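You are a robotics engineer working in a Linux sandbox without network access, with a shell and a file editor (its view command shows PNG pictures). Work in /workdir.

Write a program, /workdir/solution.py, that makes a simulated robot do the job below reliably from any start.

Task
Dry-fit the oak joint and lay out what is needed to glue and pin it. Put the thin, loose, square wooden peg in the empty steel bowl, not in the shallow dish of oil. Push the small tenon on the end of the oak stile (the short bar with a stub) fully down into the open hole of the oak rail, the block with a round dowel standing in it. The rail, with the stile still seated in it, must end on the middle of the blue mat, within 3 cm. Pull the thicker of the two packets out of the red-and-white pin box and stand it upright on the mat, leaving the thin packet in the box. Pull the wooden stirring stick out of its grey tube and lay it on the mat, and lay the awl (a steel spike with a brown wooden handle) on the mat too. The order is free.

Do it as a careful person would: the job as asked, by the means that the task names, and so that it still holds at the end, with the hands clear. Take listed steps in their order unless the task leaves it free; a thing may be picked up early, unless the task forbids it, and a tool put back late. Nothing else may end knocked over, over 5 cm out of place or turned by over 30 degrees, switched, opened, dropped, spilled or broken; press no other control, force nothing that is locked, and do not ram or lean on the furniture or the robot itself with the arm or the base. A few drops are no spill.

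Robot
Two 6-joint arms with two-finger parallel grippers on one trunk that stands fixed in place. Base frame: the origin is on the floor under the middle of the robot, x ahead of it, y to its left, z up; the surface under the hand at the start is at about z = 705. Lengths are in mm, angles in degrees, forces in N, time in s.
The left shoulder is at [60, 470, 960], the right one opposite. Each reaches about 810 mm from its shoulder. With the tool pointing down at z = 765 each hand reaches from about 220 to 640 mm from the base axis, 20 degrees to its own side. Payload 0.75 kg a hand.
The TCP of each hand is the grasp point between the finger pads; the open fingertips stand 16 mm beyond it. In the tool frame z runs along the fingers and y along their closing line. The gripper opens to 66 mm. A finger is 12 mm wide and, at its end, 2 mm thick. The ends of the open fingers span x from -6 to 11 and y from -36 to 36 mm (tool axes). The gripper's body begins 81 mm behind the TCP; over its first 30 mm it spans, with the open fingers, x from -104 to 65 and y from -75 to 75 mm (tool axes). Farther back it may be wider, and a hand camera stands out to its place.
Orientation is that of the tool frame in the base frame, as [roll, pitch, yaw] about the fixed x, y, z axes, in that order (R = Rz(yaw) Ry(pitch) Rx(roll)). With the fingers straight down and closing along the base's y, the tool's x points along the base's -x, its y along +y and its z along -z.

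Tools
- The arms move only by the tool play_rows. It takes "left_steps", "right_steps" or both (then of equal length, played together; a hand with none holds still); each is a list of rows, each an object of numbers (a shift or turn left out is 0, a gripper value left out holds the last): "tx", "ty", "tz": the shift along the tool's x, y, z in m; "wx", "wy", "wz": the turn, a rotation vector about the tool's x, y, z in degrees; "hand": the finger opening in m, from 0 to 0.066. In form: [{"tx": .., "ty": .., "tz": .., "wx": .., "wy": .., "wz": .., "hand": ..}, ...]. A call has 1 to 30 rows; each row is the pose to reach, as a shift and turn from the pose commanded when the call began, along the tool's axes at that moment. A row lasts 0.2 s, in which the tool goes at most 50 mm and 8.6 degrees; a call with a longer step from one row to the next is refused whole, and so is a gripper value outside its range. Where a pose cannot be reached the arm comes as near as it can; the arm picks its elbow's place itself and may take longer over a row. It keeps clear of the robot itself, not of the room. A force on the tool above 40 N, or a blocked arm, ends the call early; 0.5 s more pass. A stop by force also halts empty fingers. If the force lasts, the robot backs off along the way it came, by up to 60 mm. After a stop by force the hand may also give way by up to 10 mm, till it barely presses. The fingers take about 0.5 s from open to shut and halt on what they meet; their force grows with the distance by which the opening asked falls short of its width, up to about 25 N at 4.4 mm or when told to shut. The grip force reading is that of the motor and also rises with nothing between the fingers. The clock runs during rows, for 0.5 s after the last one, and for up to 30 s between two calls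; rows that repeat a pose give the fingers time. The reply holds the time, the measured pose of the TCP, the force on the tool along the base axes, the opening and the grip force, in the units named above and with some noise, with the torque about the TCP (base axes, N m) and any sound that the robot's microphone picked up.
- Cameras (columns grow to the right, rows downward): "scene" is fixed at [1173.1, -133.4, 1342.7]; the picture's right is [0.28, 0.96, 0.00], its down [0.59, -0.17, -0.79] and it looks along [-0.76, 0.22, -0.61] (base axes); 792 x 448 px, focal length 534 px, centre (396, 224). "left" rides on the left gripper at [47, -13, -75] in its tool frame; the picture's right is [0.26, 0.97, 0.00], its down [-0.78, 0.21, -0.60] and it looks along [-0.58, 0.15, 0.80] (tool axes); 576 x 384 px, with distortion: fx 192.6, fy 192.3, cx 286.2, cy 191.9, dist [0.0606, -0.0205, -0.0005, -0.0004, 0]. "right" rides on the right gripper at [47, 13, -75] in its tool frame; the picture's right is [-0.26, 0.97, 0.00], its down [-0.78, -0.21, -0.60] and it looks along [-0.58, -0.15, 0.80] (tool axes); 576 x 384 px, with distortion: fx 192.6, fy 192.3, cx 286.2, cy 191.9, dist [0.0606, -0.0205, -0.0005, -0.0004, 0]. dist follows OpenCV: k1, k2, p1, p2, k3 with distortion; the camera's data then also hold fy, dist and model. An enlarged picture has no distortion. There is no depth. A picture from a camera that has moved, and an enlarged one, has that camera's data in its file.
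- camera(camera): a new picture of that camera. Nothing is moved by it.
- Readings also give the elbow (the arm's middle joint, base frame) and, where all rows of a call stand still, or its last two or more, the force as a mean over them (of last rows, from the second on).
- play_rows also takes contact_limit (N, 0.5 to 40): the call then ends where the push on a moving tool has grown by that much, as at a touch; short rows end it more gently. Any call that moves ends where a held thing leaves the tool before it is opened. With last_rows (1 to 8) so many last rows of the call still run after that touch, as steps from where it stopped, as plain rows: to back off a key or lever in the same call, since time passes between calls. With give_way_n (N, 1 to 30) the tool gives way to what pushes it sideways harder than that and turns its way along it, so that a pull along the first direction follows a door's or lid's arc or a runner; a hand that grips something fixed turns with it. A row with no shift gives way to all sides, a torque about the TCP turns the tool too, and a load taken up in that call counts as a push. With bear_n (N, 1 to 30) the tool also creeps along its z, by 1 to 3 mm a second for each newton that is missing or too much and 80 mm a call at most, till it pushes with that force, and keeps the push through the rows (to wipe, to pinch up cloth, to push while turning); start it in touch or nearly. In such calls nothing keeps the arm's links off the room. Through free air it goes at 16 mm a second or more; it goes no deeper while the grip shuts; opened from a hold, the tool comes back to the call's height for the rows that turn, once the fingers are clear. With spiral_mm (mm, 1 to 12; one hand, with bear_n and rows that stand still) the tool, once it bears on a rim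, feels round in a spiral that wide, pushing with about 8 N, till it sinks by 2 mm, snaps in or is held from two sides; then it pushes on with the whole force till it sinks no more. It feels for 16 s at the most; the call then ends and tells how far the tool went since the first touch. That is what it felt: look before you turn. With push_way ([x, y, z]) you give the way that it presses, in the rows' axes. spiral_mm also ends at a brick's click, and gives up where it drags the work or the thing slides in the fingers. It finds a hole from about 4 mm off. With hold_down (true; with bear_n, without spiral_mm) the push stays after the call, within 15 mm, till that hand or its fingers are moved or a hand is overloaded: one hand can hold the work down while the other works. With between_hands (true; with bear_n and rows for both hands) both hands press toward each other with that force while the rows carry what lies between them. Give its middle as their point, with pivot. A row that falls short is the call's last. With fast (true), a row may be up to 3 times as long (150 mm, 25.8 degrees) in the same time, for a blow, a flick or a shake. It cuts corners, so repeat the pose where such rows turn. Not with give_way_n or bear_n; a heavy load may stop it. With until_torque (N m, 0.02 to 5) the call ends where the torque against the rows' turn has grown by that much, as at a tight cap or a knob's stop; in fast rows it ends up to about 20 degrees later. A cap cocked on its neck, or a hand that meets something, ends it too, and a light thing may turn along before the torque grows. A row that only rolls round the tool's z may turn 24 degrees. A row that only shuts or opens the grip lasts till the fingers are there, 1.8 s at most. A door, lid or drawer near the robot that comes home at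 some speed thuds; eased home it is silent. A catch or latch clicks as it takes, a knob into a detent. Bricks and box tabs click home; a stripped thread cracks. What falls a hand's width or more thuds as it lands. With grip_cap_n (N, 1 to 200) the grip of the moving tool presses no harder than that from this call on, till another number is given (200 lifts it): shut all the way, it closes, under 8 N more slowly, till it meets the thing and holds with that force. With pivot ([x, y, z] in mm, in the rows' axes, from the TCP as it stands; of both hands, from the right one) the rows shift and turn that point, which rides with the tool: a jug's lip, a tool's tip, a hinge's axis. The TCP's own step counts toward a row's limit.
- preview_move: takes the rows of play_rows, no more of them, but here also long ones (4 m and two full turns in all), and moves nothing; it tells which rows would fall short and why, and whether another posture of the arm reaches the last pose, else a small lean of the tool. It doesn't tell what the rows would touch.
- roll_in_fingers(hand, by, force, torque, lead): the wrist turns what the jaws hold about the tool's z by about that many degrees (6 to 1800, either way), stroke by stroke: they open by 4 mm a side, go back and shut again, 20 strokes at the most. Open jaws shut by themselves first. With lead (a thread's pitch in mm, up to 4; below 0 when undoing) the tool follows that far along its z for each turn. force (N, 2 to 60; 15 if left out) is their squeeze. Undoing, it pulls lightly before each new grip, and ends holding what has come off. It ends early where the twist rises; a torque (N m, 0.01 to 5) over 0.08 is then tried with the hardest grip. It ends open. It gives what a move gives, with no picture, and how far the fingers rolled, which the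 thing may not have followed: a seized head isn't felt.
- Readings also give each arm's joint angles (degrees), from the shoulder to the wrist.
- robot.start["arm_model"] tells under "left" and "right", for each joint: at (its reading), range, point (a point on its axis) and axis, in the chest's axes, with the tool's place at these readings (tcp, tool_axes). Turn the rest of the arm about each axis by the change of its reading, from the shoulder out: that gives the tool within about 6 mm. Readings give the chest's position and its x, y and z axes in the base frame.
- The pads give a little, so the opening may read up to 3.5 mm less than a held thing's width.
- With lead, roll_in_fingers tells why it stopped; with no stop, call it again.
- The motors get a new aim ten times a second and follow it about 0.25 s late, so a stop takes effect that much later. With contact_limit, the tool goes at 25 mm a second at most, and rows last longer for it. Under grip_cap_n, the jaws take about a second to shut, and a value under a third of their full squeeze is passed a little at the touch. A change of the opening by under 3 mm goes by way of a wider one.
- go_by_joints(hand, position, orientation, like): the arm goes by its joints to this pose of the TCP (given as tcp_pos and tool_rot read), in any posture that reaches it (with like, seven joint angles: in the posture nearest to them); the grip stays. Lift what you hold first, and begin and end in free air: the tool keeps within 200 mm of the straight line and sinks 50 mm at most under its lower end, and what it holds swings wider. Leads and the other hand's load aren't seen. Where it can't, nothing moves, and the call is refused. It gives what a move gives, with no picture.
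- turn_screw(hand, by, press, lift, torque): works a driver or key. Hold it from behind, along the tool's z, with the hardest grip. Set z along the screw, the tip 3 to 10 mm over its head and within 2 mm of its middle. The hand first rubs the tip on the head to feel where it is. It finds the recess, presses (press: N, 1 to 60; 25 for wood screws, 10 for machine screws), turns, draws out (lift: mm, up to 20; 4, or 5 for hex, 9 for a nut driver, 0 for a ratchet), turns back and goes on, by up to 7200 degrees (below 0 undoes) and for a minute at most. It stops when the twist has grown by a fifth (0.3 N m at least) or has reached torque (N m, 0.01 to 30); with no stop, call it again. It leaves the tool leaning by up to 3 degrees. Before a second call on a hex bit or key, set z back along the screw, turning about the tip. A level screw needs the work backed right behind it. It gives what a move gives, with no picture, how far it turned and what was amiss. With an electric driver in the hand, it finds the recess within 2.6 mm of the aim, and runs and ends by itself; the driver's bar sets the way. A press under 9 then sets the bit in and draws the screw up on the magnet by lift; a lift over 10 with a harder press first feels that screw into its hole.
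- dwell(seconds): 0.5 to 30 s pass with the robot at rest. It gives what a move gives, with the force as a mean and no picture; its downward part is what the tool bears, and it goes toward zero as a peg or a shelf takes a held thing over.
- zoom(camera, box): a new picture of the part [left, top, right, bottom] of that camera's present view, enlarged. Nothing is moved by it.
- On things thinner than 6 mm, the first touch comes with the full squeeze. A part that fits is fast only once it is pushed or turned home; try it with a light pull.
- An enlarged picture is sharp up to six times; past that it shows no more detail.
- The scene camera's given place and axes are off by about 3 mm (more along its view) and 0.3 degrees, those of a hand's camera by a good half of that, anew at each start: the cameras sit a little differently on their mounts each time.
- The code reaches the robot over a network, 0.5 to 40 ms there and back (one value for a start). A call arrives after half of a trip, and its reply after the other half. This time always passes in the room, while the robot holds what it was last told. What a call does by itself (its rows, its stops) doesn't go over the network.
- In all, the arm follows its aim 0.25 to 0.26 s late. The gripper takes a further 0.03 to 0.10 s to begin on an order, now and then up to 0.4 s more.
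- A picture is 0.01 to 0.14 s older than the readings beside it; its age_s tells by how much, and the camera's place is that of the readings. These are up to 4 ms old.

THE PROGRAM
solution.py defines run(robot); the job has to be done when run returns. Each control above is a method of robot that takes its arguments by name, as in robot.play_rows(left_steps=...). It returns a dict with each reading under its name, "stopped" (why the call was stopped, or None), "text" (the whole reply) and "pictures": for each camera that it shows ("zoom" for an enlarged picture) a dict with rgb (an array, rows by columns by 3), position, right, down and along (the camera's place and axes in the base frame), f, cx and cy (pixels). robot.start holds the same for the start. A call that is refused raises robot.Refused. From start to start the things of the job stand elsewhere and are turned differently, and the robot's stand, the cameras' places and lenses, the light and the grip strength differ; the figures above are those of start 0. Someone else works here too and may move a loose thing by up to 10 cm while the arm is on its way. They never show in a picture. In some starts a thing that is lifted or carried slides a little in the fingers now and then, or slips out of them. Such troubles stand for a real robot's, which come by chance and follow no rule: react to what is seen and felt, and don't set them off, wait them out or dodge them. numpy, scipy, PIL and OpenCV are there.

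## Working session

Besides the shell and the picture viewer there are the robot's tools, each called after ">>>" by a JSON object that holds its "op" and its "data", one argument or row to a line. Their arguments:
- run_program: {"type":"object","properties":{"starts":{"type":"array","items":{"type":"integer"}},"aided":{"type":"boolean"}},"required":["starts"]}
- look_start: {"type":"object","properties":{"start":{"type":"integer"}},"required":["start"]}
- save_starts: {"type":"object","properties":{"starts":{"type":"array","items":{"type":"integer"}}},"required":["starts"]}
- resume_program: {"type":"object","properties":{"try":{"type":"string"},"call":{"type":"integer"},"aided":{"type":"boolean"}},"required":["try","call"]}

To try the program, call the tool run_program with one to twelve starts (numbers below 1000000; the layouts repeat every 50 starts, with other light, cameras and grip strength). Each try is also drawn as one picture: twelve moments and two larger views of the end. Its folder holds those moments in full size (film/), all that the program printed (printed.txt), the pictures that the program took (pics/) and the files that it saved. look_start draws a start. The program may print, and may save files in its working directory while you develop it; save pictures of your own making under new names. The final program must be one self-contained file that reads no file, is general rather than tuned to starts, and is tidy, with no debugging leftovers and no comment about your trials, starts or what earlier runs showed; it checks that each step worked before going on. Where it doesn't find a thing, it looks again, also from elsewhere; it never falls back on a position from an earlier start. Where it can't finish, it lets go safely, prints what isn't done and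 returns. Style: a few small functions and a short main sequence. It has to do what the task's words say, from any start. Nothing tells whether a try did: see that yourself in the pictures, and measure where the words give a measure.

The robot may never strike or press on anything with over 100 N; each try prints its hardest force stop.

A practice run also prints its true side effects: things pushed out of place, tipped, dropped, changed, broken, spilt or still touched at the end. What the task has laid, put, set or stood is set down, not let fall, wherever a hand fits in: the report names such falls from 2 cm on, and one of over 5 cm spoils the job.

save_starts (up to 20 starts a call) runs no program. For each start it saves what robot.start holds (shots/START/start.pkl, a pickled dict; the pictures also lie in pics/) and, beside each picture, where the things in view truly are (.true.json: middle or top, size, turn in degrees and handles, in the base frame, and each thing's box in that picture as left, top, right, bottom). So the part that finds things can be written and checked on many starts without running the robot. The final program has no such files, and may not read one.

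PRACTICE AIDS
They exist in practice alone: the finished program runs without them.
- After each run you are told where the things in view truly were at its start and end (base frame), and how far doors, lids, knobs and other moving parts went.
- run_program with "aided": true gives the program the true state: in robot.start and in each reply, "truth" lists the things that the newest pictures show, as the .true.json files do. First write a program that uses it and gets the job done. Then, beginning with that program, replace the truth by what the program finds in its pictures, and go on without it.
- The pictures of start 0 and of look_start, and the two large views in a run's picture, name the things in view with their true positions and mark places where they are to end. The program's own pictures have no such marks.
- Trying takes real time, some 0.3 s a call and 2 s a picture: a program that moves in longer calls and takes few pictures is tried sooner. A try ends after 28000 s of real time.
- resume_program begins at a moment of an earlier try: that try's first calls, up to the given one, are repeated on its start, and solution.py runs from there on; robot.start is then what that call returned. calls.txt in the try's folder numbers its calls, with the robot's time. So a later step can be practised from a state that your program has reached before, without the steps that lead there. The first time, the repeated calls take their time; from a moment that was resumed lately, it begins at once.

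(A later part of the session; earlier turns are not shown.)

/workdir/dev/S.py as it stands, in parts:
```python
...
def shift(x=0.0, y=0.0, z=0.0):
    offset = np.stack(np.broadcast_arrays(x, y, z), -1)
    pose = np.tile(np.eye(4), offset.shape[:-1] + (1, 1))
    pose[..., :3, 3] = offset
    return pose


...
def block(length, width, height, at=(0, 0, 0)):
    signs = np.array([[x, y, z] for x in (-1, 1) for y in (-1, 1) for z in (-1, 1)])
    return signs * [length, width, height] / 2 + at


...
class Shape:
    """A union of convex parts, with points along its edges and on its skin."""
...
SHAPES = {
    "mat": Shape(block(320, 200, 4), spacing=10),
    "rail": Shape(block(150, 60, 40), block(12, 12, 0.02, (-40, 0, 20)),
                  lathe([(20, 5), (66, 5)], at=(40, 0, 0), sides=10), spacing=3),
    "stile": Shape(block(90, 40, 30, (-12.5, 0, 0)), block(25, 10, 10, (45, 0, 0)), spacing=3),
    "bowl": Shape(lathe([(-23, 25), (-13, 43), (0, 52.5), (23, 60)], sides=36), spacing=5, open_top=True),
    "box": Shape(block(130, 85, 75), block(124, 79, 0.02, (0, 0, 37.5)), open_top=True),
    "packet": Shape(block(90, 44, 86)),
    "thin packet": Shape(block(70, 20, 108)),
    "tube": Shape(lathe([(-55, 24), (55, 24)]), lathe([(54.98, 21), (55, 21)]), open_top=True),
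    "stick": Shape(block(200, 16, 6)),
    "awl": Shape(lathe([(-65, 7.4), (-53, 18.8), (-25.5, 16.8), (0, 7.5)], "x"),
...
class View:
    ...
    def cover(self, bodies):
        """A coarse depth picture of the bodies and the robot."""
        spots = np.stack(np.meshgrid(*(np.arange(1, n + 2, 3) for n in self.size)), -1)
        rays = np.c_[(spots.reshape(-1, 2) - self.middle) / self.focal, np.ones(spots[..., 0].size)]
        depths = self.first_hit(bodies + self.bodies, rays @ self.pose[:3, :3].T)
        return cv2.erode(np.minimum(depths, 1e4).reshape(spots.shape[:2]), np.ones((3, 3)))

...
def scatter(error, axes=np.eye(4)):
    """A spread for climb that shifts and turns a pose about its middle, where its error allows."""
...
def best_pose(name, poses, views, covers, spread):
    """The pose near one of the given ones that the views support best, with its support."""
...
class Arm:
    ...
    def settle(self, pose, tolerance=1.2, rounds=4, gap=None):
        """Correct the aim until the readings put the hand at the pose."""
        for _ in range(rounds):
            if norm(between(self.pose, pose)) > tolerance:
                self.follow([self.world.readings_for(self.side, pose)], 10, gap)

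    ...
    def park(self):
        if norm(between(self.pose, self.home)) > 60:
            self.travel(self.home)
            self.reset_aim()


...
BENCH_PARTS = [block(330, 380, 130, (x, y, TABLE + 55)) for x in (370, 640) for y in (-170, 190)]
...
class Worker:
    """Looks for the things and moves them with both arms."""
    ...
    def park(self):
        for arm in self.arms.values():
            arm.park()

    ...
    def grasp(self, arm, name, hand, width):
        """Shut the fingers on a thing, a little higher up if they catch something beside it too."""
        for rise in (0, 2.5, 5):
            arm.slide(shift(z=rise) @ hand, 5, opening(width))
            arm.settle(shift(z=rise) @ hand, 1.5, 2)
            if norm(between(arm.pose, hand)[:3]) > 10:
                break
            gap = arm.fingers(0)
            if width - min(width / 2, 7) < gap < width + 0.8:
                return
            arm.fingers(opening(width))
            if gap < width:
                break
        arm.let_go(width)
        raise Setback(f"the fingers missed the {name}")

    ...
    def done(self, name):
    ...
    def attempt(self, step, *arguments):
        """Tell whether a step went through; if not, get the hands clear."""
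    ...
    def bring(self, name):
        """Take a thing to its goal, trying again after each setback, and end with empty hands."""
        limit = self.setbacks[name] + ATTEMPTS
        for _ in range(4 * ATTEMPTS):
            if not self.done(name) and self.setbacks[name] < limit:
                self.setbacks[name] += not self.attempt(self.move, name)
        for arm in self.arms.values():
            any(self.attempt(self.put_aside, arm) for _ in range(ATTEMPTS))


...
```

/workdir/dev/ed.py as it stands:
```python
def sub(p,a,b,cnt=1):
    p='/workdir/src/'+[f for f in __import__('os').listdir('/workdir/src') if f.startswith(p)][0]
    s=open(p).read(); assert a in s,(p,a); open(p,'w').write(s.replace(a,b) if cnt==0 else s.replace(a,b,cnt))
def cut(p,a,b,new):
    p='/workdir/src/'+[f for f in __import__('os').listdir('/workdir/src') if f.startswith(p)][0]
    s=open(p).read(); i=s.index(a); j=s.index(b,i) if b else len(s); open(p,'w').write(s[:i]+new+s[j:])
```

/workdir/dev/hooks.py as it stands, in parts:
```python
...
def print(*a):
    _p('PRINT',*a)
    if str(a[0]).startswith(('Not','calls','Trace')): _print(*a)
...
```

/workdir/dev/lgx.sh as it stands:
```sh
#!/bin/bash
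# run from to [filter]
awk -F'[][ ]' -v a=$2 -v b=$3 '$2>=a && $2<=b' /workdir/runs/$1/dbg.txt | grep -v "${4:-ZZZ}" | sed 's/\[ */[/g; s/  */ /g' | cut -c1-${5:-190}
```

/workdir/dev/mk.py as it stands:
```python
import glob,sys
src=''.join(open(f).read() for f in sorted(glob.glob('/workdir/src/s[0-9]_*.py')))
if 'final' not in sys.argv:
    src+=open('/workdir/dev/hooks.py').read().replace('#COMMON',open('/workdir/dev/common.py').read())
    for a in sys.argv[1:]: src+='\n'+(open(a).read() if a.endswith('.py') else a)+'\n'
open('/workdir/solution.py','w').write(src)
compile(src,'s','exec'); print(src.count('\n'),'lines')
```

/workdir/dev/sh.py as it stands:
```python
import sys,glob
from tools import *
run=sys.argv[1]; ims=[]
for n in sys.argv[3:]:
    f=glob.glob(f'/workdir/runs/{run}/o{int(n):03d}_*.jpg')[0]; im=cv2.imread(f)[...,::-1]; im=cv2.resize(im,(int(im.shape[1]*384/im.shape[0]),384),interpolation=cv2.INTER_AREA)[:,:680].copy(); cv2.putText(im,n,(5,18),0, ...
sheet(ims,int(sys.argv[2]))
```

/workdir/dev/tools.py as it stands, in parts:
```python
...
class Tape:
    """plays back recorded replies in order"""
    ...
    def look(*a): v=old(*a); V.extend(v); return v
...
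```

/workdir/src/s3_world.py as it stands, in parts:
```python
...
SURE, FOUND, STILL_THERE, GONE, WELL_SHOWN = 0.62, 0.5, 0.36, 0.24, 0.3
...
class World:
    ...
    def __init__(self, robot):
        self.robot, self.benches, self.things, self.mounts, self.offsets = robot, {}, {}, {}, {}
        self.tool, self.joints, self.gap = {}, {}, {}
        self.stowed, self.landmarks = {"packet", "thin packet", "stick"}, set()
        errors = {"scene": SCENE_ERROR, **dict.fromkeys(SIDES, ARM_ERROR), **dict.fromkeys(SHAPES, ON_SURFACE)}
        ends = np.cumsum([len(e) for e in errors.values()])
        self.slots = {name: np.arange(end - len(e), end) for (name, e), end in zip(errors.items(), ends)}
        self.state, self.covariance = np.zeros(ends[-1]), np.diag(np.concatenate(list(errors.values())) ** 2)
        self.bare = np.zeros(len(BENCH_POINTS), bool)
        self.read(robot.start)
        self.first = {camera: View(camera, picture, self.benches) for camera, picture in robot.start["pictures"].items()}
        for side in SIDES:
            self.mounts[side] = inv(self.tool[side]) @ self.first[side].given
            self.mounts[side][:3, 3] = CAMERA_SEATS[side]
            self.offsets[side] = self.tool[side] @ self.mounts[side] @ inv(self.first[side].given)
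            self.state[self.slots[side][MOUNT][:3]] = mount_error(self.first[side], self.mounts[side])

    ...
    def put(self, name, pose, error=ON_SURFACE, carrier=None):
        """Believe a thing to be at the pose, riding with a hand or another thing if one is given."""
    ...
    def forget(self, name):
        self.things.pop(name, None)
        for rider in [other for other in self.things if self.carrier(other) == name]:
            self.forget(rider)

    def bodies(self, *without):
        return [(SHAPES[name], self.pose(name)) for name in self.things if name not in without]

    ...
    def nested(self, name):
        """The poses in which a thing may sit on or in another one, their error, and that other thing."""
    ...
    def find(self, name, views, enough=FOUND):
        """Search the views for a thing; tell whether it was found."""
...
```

```bash
cd /workdir/dev; export OMP_NUM_THREADS=1 OPENBLAS_NUM_THREADS=1; cat > d25.py <<'EOF'
# packets from the first four scene views, both orders
from tools import *
import sys,copy
for run in sys.argv[1:]:
    T=Tape(run); W=Worker(T); w=W.world; W.park()
    V=w.look(*(("scene",p) for p in BENCH_PARTS))
    w.find('box',V,SURE); out=run
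    for order in (('packet','thin packet'),('thin packet','packet')):
        for n in order: w.forget(n)
        out+=' |'
        for n in order:
            covers=[v.cover(w.bodies('mat',n)) for v in V]
            (poses,err,car),=w.nested(n); s,p=best_pose(n,poses,V,covers,scatter(err)); 
            if s+.15>SURE: w.put(n,p,err,car)
            out+=f' {n[:4]} {s:.2f} {(p-T.truth[n])[:2,3] if n in T.truth else "?"}'
    print(out,flush=True)
EOF
R=$(ls ../runs | grep "^01[4568]"); echo $R | xargs -n 12 -P 2 python3 d25.py
```

```text
014_start0 | pack 0.61 [-2.3 -2.6] thin 0.69 [ 0.2 -3.9] | thin 0.69 [ 0.2 -3.9] pack 0.76 [-0.6 -3.1]
014_start10 | pack 0.76 [0.1 1. ] thin 0.89 [1.6 0.5] | thin 0.89 [1.6 0.5] pack 0.76 [0.1 1. ]
014_start13 | pack 0.63 [ 5.3 -2.6] thin 0.78 [ 3.9 -2.6] | thin 0.78 [ 3.9 -2.6] pack 0.80 [ 5.  -2.7]
014_start15 | pack 0.59 [  0.2 -38.9] thin 0.71 [-0.9 -3.5] | thin 0.68 [-0.2 -3.4] pack 0.76 [-1.2 -3.1]
014_start18 | pack 0.61 [ 1.7 -6.9] thin 0.71 [ 2.6 -6.8] | thin 0.71 [ 2.6 -6.8] pack 0.73 [ 1.8 -7.6]
014_start2 | pack 0.54 [-1.9  7.5] thin 0.79 [-1.3  6.5] | thin 0.79 [-1.3  6.5] pack 0.77 [-2.  6.]
015_start18 | pack 0.60 [ 1.1 -6.7] thin 0.74 [ 2.8 -6.9] | thin 0.74 [ 2.8 -6.9] pack 0.73 [ 1.9 -7.7]
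015_start21 | pack 0.65 [-2.  -0.1] thin 0.75 [-1.5  0.4] | thin 0.75 [-1.5  0.4] pack 0.82 [-2.3 -0.2]
015_start30 | pack 0.58 [-4.6  7.3] thin 0.69 [-2.8  6.4] | thin 0.69 [-2.8  6.4] pack 0.73 [-4.1  6.7]
015_start39 | pack 0.56 [-0.2 -4.4] thin 0.81 [ 0.2 -1.4] | thin 0.81 [ 0.2 -1.4] pack 0.78 [ 2.  -2.3]
015_start5 | pack 0.62 [-0.8  5.1] thin 0.77 [-0.9  5.2] | thin 0.77 [-0.9  5.2] pack 0.83 [-1.5  4.4]
015_start8 | pack 0.66 [ 2.9 -9.8] thin 0.75 [ 3.4 -9.2] | thin 0.75 [ 3.4 -9.2] pack 0.74 [ 1.8 -9.9]Traceback (most recent call last):
  File "/workdir/dev/d25.py", line 13, in <module>
    (poses,err,car),=w.nested(n); s,p=best_pose(n,poses,V,covers,scatter(err));
    ^^^^^^^^^^^^^^^^
ValueError: not enough values to unpack (expected 1, got 0)
```

```bash
cd /workdir/dev; export OMP_NUM_THREADS=1 OPENBLAS_NUM_THREADS=1; sed -i "s/w.find('box',V,SURE); out=run/w.find('mat',V); w.find('box',V); out=run+' %.2f'%w.check('box',V)[0]/" d25.py; R=$(ls ../runs | grep "^01[68]"); echo $R | xargs -n 6 -P 2 python3 d25.py; grep -h "best box" ../runs/01[4568]*/dbg.txt | awk '{print $1,$5}' | xargs;  grep -h "best stick" ../runs/01[8]*/dbg.txt | cut -c1-100
```

```text
016_start82 0.79 | pack 0.58 [ 0.6 -1.4] thin 0.81 [-1.  -2.7] | thin 0.81 [-1.  -2.7] pack 0.77 [ 0.3 -2.6]
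016_start51 0.68 | pack 0.79 [7.8 1.1] thin 0.81 [7.2 0.8] | thin 0.63 [7.  0.8] pack 0.79 [7.8 1.1]
016_start54 0.74 | pack 0.65 [2.4 2.7] thin 0.71 [3.5 1.4] | thin 0.71 [3.5 1.4] pack 0.76 [3.1 1.1]
016_start85 0.78 | pack 0.64 [-5.  -4.8] thin 0.74 [-2.8 -5.7] | thin 0.74 [-2.8 -5.7] pack 0.71 [-4.1 -6.6]
016_start56 0.78 | pack 0.56 [14.5 -5.1] thin 0.72 [-0. -5.] | thin 0.72 [-0. -5.] pack 0.81 [-1.1 -4.6]
018_start106 0.70 | pack 0.62 [-0.  -0.2] thin 0.72 [ 0.2 -0.1] | thin 0.72 [ 0.2 -0.1] pack 0.73 [ 0.1 -0.3]
018_start109 0.83 | pack 0.78 [-6.3 -4.6] thin 0.85 [-6.  -4.4] | thin 0.85 [-6.  -4.4] pack 0.79 [-5.7 -4. ]
016_start59 0.68 | pack 0.74 [5.1 0.1] thin 0.71 [5.4 0.2] | thin 0.58 [ 5.4 -0.2] pack 0.74 [5.1 0.1]
018_start66 0.72 | pack 0.59 [11.3  0.5] thin 0.77 [11.3 -1.4] | thin 0.77 [11.3 -1.4] pack 0.82 [11.5 -0.7]
016_start66 0.72 | pack 0.59 [11.3  0.5] thin 0.77 [11.3 -1.3] | thin 0.77 [11.3 -1.3] pack 0.82 [11.5 -0.6]
018_start67 0.74 | pack 0.51 [ 38.9 -16.1] thin 0.77 [1.9 0.5] | thin 0.78 [2.  0.3] pack 0.78 [ 2.5 -1.1]
016_start67 0.74 | pack 0.51 [ 38.9 -16. ] thin 0.77 [2.  0.4] | thin 0.78 [2.  0.4] pack 0.78 [ 2.5 -1.1]
[10 0.73 [10 0.71 [10 0.68 [10 0.72 [10 0.71 [10 0.71 [10 0.71 [10 0.68 [10 0.67 [10 0.76 [10 0.70 [10 0.76 [10 0.62 [13 0.62 [18 0.62 [10 0.70 [10 0.70 [10 0.59 [13 0.59 [18 0.62 [10 0.71 [10 0.72 [10 0.75 [10 0.73 [10 0.67 [10 0.71 [10 0.71 [10 0.72
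[10 10s]   best stick 0.50 [434.2 186.1 807.2] -173 1.0s [-0.8 -3.9 -0.8]
[178 314s]   best stick 0.61 [435.7 189.3 807.9] -178 0.6s [ 0.7 -0.7 -0.1]
[182 320s]   best stick 0.59 [435.9 188.8 807.9] 179 0.6s [ 0.9 -1.2 -0.1]
[185 326s]   best stick 0.57 [436.6 188.7 808.2] -180 0.4s [ 1.6 -1.3  0.2]
[10 10s]   best stick 0.75 [426.9 285.6 807.1] 178 1.1s [-8.1 -4.4 -0.9]
[10 11s]   best stick 0.58 [496.8 289.6 807.5] 165 1.1s [11.8 -0.4 -0.5]
[212 389s]   best stick 0.59 [494.3 289.6 807.7] 178 0.6s [ 9.3 -0.4 -0.3]
[215 395s]   best stick 0.61 [493.3 290.  808. ] 178 0.4s [ 8.3 -0.  -0. ]
[10 11s]   best stick 0.45 [385.9 294.2 808. ] 174 1.0s [0.9 4.2 0. ]
[10 11s]   best stick 0.50 [813.  368.1 708. ] -178 2.2s [ 428.    78.1 -100. ]
[13 44s]   best stick 0.41 [387.1 287.1 807.5] 177 1.4s [ 2.1 -2.9 -0.5]
[13 44s]   best stick 0.50 [812.9 368.9 708. ] 3 3.7s [ 427.9   78.9 -100. ]
[18 61s]   best stick 0.56 [387.9 289.  807.5] -177 1.8s [ 2.9 -1.  -0.5]
[171 328s]   best stick 0.60 [386.9 289.5 807.8] 179 0.6s [ 1.9 -0.5 -0.2]
[174 335s]   best stick 0.54 [387.3 289.9 807.8] 179 0.4s [ 2.3 -0.1 -0.2]
```

```bash
cd /workdir/dev; cat > e_tmp.py <<'EOF'
from ed import *
sub('s1','''    "packet": Shape(block(90, 44, 86)),
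    "thin packet": Shape(block(70, 20, 108)),
''','''    "thin packet": Shape(block(70, 20, 108)),
    "packet": Shape(block(90, 44, 86)),
''')
sub('s6','''            if not self.done(name) and self.setbacks[name] < limit:
                self.setbacks[name] += not self.attempt(self.move, name)
''','''            if not self.done(name) and self.setbacks[name] < limit and not self.attempt(self.move, name):
                self.setbacks[name] += 1
                if self.setbacks[name] % 2 == 0:
                    self.attempt(self.survey, 0, SHAPES)
''')
EOF
python3 e_tmp.py; ./lgx.sh 018_start67 199 237 ZZZ 230; python3 sh.py 018_start67 3 202 203 205 206 222 223 2>&1 | tail -1; ls ../runs/018_start67/o2[0-3]*
```

```text
[199 374s] look 198 scene f2060 1.9s mat:0.91/0.29[1.8 -1.2 -0.1] rail:0.82/0.75[1.4 -1.5 0.7] stile:0.54/0.87[1.5 -1. 0.7] stick:0.41/0.89[1.1 -1.5 -0. ]
[199 374s] look 199 left f396 1.9s mat:0.96/0.31[1.8 -1.2 -0.1] rail:0.86/0.35[1.4 -1.5 0.7] stick:0.87/0.89[1.1 -1.5 -0. ]
[199 374s] GRIP awl left w 15 grace 0 [640.6 240.6 734.8] lean 31 toward -63 x 81 q [14.9 61.5 57.5 31.5 46.1 -101.8] site [9.3 4.4 15.3] 2.1s
[200 383s] travel left miss [0. 0. 1.3] [0. 0.1 -0. ] at [627.7 265.7 783.3] lead [-0.1 -0.3 0.2 0.2 -0.5 -0.1] F [5.0, -1.5, 4.8] 
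[203 383s] ALIGN left [-0.9 -1.4 -1.1 -0.1 -0.6 -0.3] 0.39->0.54 0.5s
[203 383s] ALIGN left [0. 0. 0. -0. -0. 0.] 0.59->0.59 1.1s
[203 383s] look 201 left f193 4.2s mat:0.00/0.18[1.8 -1.3 -0.1] box:0.54/0.18[2.6 -1.2 0.5] packe:0.33/0.36[39.1 -15.8 -0. ] awl:0.54/1.00[2.7 -1.2 -0.8]
[203 383s] look 202 scene f2502 4.2s box:0.62/0.52[2.6 -1.2 0.5] packe:0.37/0.59[39.1 -15.8 -0. ] thin :0.66/0.51[2.5 -1.1 0.1] awl:0.55/1.00[2.7 -1.2 -0.8]
[203 383s] look 203 left f357 4.2s awl:0.59/1.00[2.7 -1.2 -0.8]
[203 383s] best packet 0.70 [530.1 163.1 752. ] 0 0.5s [2.1 -0.9 0. ]
[203 383s] track packet 0.39/0.69 [563.2 162.8 752. ] [35.2 -1.2 0. ] 0.9s
[203 383s] track awl 0.61/3.00 [644.7 229.9 720.2] [2.7 -1.1 -0.8] 0.3s
[204 391s] slide left miss [-0.3 0.6 -0.5] [-0.1 -0.1 -0.2] at [633.9 253.7 758.4] lead [0.2 -0.4 -0.8 0.1 -0.5 0.2] F [-19.0, 6.1, 6.3] 
[206 391s] ALIGN left [0. 0. 0. -0. -0. 0.] 0.55->0.55 1.0s
[206 391s] look 205 scene f2502 2.8s box:0.63/0.42[2.6 -1.3 0.4] packe:0.40/0.41[35.3 -1.1 0. ] thin :0.68/0.61[2.5 -1.1 0.1] awl:0.52/1.00[2.7 -1.2 -0.8]
[206 391s] look 206 left f321 2.8s awl:0.54/1.00[2.7 -1.2 -0.8]
[206 391s] track awl 0.53/2.00 [644.7 229.8 720.2] [2.7 -1.2 -0.8] 0.2s
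[210 398s] settle left miss [-0.3 -0. 2.3] [0.1 0. -0.1] at [634. 253. 761.2] lead [-0.2 -1. -0.5 -0.1 -0.4 0.3] F [-16.9, 4.1, 3.3] 
[211 400s] slide left miss [1.9 0.3 0.4] [0.3 0.1 -0. ] at [642.7 240.6 735.3] lead [0.3 -0.7 -0.5 -0.3 -0.4 0.5] F [-21.3, 6.8, 7.3] 
[213 402s] settle left miss [1.5 -0.3 4.1] [0.1 0. -0.3] at [642.3 239.9 738.9] lead [-0.2 -3.2 -0.4 0.4 -0.3 -0.2] F [-1.6, -0.7, -7.6] 
[214 403s] fingers 0 -> 0.0
[215 404s] fingers 31 -> 31.0
[216 406s] fingers 31 -> 31.0
[217 407s] slide left miss [1. 0.7 5.8] [0.4 0.2 -0.1] at [632.8 265.1 798.2] lead [-0. -2.7 0. -0. 0. 0.1] F [20.9, -5.4, -7.1] 
[218 409s] fingers 66 -> 65.8
[218 409s] PRINT the fingers missed the awl
[219 410s] slide left miss [1.9 -0.4 2.9] [0.3 -0.2 -0.1] at [623.9 283.6 834.8] lead [-0.2 -3.1 0.6 0.2 0.1 -0.5] F [20.4, -4.1, -6.4] 
[219 410s] GRIP awl left w 15 grace 0 [641.4 248.1 728.3] lean 41 toward -60 x -106 q [12.2 60.2 66.4 53. 38.7 52.7] site [17.5 4.2 9.3] 0.8s
[221 420s] travel left miss [-1.6 2.9 -2.2] [0.3 0.3 0.4] at [621.8 282.3 767.6] lead [-0.1 -0.3 -0.2 0.5 -0.3 -0.5] F [-1.0, 0.8, 5.3] 
[224 420s] look 222 left f193 2.5s awl:0.39/0.93[-3. 3.8 -0.7]
[224 420s] look 223 scene f2502 2.5s box:0.63/0.42[2.6 -1.5 0.5] packe:0.42/0.45[35.4 -1.3 0. ] thin :0.70/0.61[2.4 -1.2 0.1] awl:0.30/1.00[-3. 3.8 -0.7]
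[224 420s] look 224 left f315 2.5s awl:0.39/0.92[-3. 3.8 -0.7]
[224 420s] track awl 0.56/2.77 [650.2 226.1 720.1] [2.2 0.1 -0.9] 0.4s
[225 426s] slide left miss [1.7 1.1 -0.1] [-0.1 0.1 0. ] at [642.4 262.3 749.3] lead [0.3 -0.6 -0.4 0.1 0.1 -0.1] F [-21.1, 4.0, 6.0] 
[227 426s] look 226 scene f2502 1.9s box:0.58/0.39[2.5 -1.4 0.5] packe:0.48/0.46[35.4 -1.2 0.1] thin :0.70/0.61[2.4 -1.1 0.2] awl:0.51/0.98[2.5 0.1 -0.9]
[227 426s] look 227 left f250 1.9s awl:0.64/0.96[2.5 0.1 -0.9]
[227 426s] track awl 0.57/1.93 [650.5 226.1 720.1] [2.5 0.1 -0.9] 0.2s
[231 432s] settle left miss [0.1 -0.9 1.1] [0.1 -0.2 -0.2] at [641.1 260.3 750.4] lead [-0.2 -3.4 0.7 0.6 -0.8 -0.7] F [21.8, -3.5, -9.3] 
[232 433s] slide left miss [2.2 0.1 1.3] [-0.5 0.1 -0.3] at [650.9 244.7 729.5] lead [0.2 -0.4 -0.7 -0.3 -0.4 0.4] F [-20.4, 5.6, 7.4] 
[233 434s] settle left miss [0.4 0.1 -0.6] [-0.1 0.4 0.1] at [649.1 244.7 727.6] lead [0.1 -0.5 -0.1 0.1 0.5 -0. ] F [6.3, 0.1, 2.1] 
[234 436s] fingers 0 -> 15.0
[235 437s] slide left miss [0.3 -1.1 1.4] [-0. 0.1 -0. ] at [648.6 243. 778.5] lead [-0. -3.2 0.3 0.2 0.2 -0.2] F [20.2, -4.5, -10.9] 
[237 437s] look 236 scene f2382 1.8s box:0.63/0.37[2.4 -1.4 0.5] packe:0.45/0.44[35.5 -1.1 0. ] thin :0.69/0.58[2.3 -1. 0.1] awl:0.65/0.67[2.1 -0.8 0.5]
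[237 437s] look 237 left f182 1.8s box:0.69/0.28[2.4 -1.4 0.5] awl:0.68/0.59[2.1 -0.8 0.5]
[237 437s] PLACE awl True 1 [512.3 18.8 724.1] 165 hand [494.3 22.3 731.9] lean 35 toward -2 x -20 0.3s
../runs/018_start67/o201_left.jpg
../runs/018_start67/o202_scene.jpg
../runs/018_start67/o203_left.jpg
../runs/018_start67/o205_scene.jpg
../runs/018_start67/o206_left.jpg
../runs/018_start67/o222_left.jpg
../runs/018_start67/o223_scene.jpg
../runs/018_start67/o224_left.jpg
../runs/018_start67/o226_scene.jpg
../runs/018_start67/o227_left.jpg
../runs/018_start67/o236_scene.jpg
../runs/018_start67/o237_left.jpg
```

```bash
cd /workdir/dev; cat > e_tmp.py <<'EOF'
from ed import *
sub('s6','arm.settle(shift(z=rise) @ hand, 1.5, 2)','arm.settle(shift(z=rise) @ hand, 1.8)')
EOF
python3 e_tmp.py; python3 mk.py; cd ../runs; grep "PRINT" 01[4568]*/dbg.txt | grep -v calls | cut -c1-150; ls 018_start66; cat 018_start66/calls.txt | head -20
```

```text
1586 lines
014_start10/dbg.txt:[282 550s] PRINT the awl isn't to be seen
014_start13/dbg.txt:[74 187s] PRINT the right arm was stopped: stopped in row 6 (right hand): the held thing left the tool; the commanded pose is now 
014_start13/dbg.txt:[132 288s] PRINT the stile has slipped out of the fingers
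014_start15/dbg.txt:[98 216s] PRINT the stile has moved
014_start18/dbg.txt:[167 311s] PRINT the left arm was stopped: stopped in row 9 (left hand): the held thing left the tool; the commanded pose is now t
014_start18/dbg.txt:[204 370s] PRINT the left arm was stopped: stopped in row 1 (left hand): the force on the tool passed its limit at 40 N (the readi
014_start18/dbg.txt:[207 375s] PRINT the left arm was stopped: stopped in row 6 (left hand): the force on the tool passed its limit at 40 N (the readi
014_start18/dbg.txt:[210 378s] PRINT the left arm was stopped: stopped in row 2 (left hand): the force on the tool passed its limit at 40 N (the readi
014_start18/dbg.txt:[213 382s] PRINT the left arm was stopped: stopped in row 2 (left hand): the force on the tool passed its limit at 40 N (the readi
014_start18/dbg.txt:[232 422s] PRINT the stick isn't to be seen
014_start18/dbg.txt:[245 455s] PRINT the stick has moved
014_start18/dbg.txt:[367 698s] PRINT the right arm was stopped: stopped in row 9 (right hand): the held thing left the tool; the commanded pose is now
015_start21/dbg.txt:[129 263s] PRINT the stile isn't to be seen
015_start30/dbg.txt:[41 93s] PRINT the hand no longer fits at the peg
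015_start5/dbg.txt:[209 383s] PRINT the fingers missed the stick
015_start5/dbg.txt:[213 384s] PRINT the stick has moved
016_start59/dbg.txt:[35 114s] PRINT the fingers missed the peg
016_start66/dbg.txt:[235 444s] PRINT the stick isn't to be seen
016_start66/dbg.txt:[266 531s] PRINT Traceback (most recent call last):
016_start67/dbg.txt:[314 596s] PRINT the awl isn't to be seen
016_start67/dbg.txt:[327 626s] PRINT the awl isn't to be seen
016_start67/dbg.txt:[340 655s] PRINT the awl isn't to be seen
016_start67/dbg.txt:[353 685s] PRINT the awl isn't to be seen
016_start67/dbg.txt:[366 715s] PRINT the awl isn't to be seen
016_start67/dbg.txt:[379 743s] PRINT the awl isn't to be seen
016_start67/dbg.txt:[392 773s] PRINT the awl isn't to be seen
016_start67/dbg.txt:[405 802s] PRINT the awl isn't to be seen
016_start67/dbg.txt:[418 832s] PRINT the awl isn't to be seen
016_start67/dbg.txt:[431 861s] PRINT the awl isn't to be seen
016_start67/dbg.txt:[444 890s] PRINT the awl isn't to be seen
016_start67/dbg.txt:[457 918s] PRINT the awl isn't to be seen
016_start67/dbg.txt:[465 933s] PRINT Not done: awl
018_start106/dbg.txt:[178 314s] PRINT the stick has moved
018_start67/dbg.txt:[162 293s] PRINT no arm can take the packet
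018_start67/dbg.txt:[163 301s] PRINT no arm can take the packet
018_start67/dbg.txt:[163 301s] PRINT no arm can take the packet
018_start67/dbg.txt:[163 301s] PRINT no arm can take the packet
018_start67/dbg.txt:[218 409s] PRINT the fingers missed the awl
calls.txt
dbg.txt
film
film.png
log.pkl
o007_scene.jpg
o008_scene.jpg
o009_scene.jpg
o010_scene.jpg
o012_right.jpg
o013_right.jpg
o017_left.jpg
o018_left.jpg
o023_right.jpg
o024_scene.jpg
o025_right.jpg
o027_scene.jpg
o028_right.jpg
o037_scene.jpg
o038_right.jpg
o041_scene.jpg
o042_right.jpg
o043_right.jpg
o044_scene.jpg
o045_right.jpg
o047_scene.jpg
o048_right.jpg
o053_scene.jpg
o054_right.jpg
o060_left.jpg
o061_scene.jpg
o062_left.jpg
o064_scene.jpg
o065_left.jpg
o071_scene.jpg
o072_left.jpg
o074_scene.jpg
o075_left.jpg
o076_left.jpg
o077_scene.jpg
o078_left.jpg
o080_scene.jpg
o081_left.jpg
o086_scene.jpg
o087_left.jpg
o092_right.jpg
o093_scene.jpg
o094_right.jpg
o096_scene.jpg
o097_right.jpg
o105_scene.jpg
o106_right.jpg
o109_scene.jpg
o110_right.jpg
o111_right.jpg
o112_scene.jpg
o113_right.jpg
o115_scene.jpg
o116_right.jpg
o121_scene.jpg
o122_right.jpg
o124_right.jpg
o125_scene.jpg
o126_right.jpg
o128_scene.jpg
o129_right.jpg
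o136_scene.jpg
o137_right.jpg
o141_scene.jpg
o142_right.jpg
o143_right.jpg
o144_scene.jpg
o145_right.jpg
o147_scene.jpg
o148_right.jpg
o150_scene.jpg
o151_right.jpg
o164_scene.jpg
o165_right.jpg
o169_scene.jpg
o170_right.jpg
o177_left.jpg
o178_scene.jpg
o179_left.jpg
o181_scene.jpg
o182_left.jpg
o190_scene.jpg
o191_left.jpg
o194_scene.jpg
o195_left.jpg
o196_left.jpg
o197_scene.jpg
o198_left.jpg
o200_scene.jpg
o201_left.jpg
o206_scene.jpg
o207_left.jpg
o210_left.jpg
o211_scene.jpg
o212_left.jpg
o214_scene.jpg
o215_left.jpg
o225_scene.jpg
o226_left.jpg
o229_scene.jpg
o230_left.jpg
o231_left.jpg
o232_scene.jpg
o233_left.jpg
o235_scene.jpg
o236_left.jpg
o241_scene.jpg
o242_left.jpg
o248_right.jpg
o249_scene.jpg
o250_right.jpg
o252_scene.jpg
o253_right.jpg
o261_scene.jpg
o262_right.jpg
o265_scene.jpg
o266_right.jpg
o267_right.jpg
o268_scene.jpg
o269_right.jpg
o271_scene.jpg
o272_right.jpg
o277_scene.jpg
o278_right.jpg
o282_left.jpg
o283_scene.jpg
o284_left.jpg
o286_scene.jpg
o287_left.jpg
o295_scene.jpg
o296_left.jpg
o299_scene.jpg
o300_left.jpg
o301_left.jpg
o302_scene.jpg
o303_left.jpg
o305_scene.jpg
o306_left.jpg
o311_scene.jpg
o312_left.jpg
o318_right.jpg
o319_scene.jpg
o320_right.jpg
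o322_scene.jpg
o323_right.jpg
o331_scene.jpg
o332_right.jpg
o335_scene.jpg
o336_right.jpg
o337_right.jpg
o338_scene.jpg
o339_right.jpg
o341_scene.jpg
o342_right.jpg
o347_scene.jpg
o348_right.jpg
o352_scene.jpg
o353_scene.jpg
o354_scene.jpg
o355_scene.jpg
pics
printed.txt
solution.py
start.pkl
w018_gpeg.pkl
w038_ppeg.pkl
w054_gpeg.pkl
w072_ppeg.pkl
w087_grail.pkl
w106_prail.pkl
w122_gstile.pkl
w137_pstile.pkl
w170_gpacket.pkl
w191_ppacket.pkl
w207_gstick.pkl
w226_pstick.pkl
w242_gstick.pkl
w262_pstick.pkl
w278_gawl.pkl
w296_pawl.pkl
w312_gawl.pkl
w332_pawl.pkl
1 1.0 s go_by_joints
2 1.7 s go_by_joints
3 5.0 s play_rows
4 5.8 s go_by_joints
5 10.3 s play_rows
6 11.0 s go_by_joints
7 11.1 s zoom
8 11.1 s zoom
9 11.2 s zoom
10 11.3 s zoom
11 44.0 s play_rows
12 44.0 s camera
13 44.1 s zoom
14 54.1 s play_rows
15 54.9 s go_by_joints
16 58.6 s play_rows
17 58.7 s camera
18 58.7 s zoom
19 70.9 s play_rows
20 71.7 s go_by_joints
```

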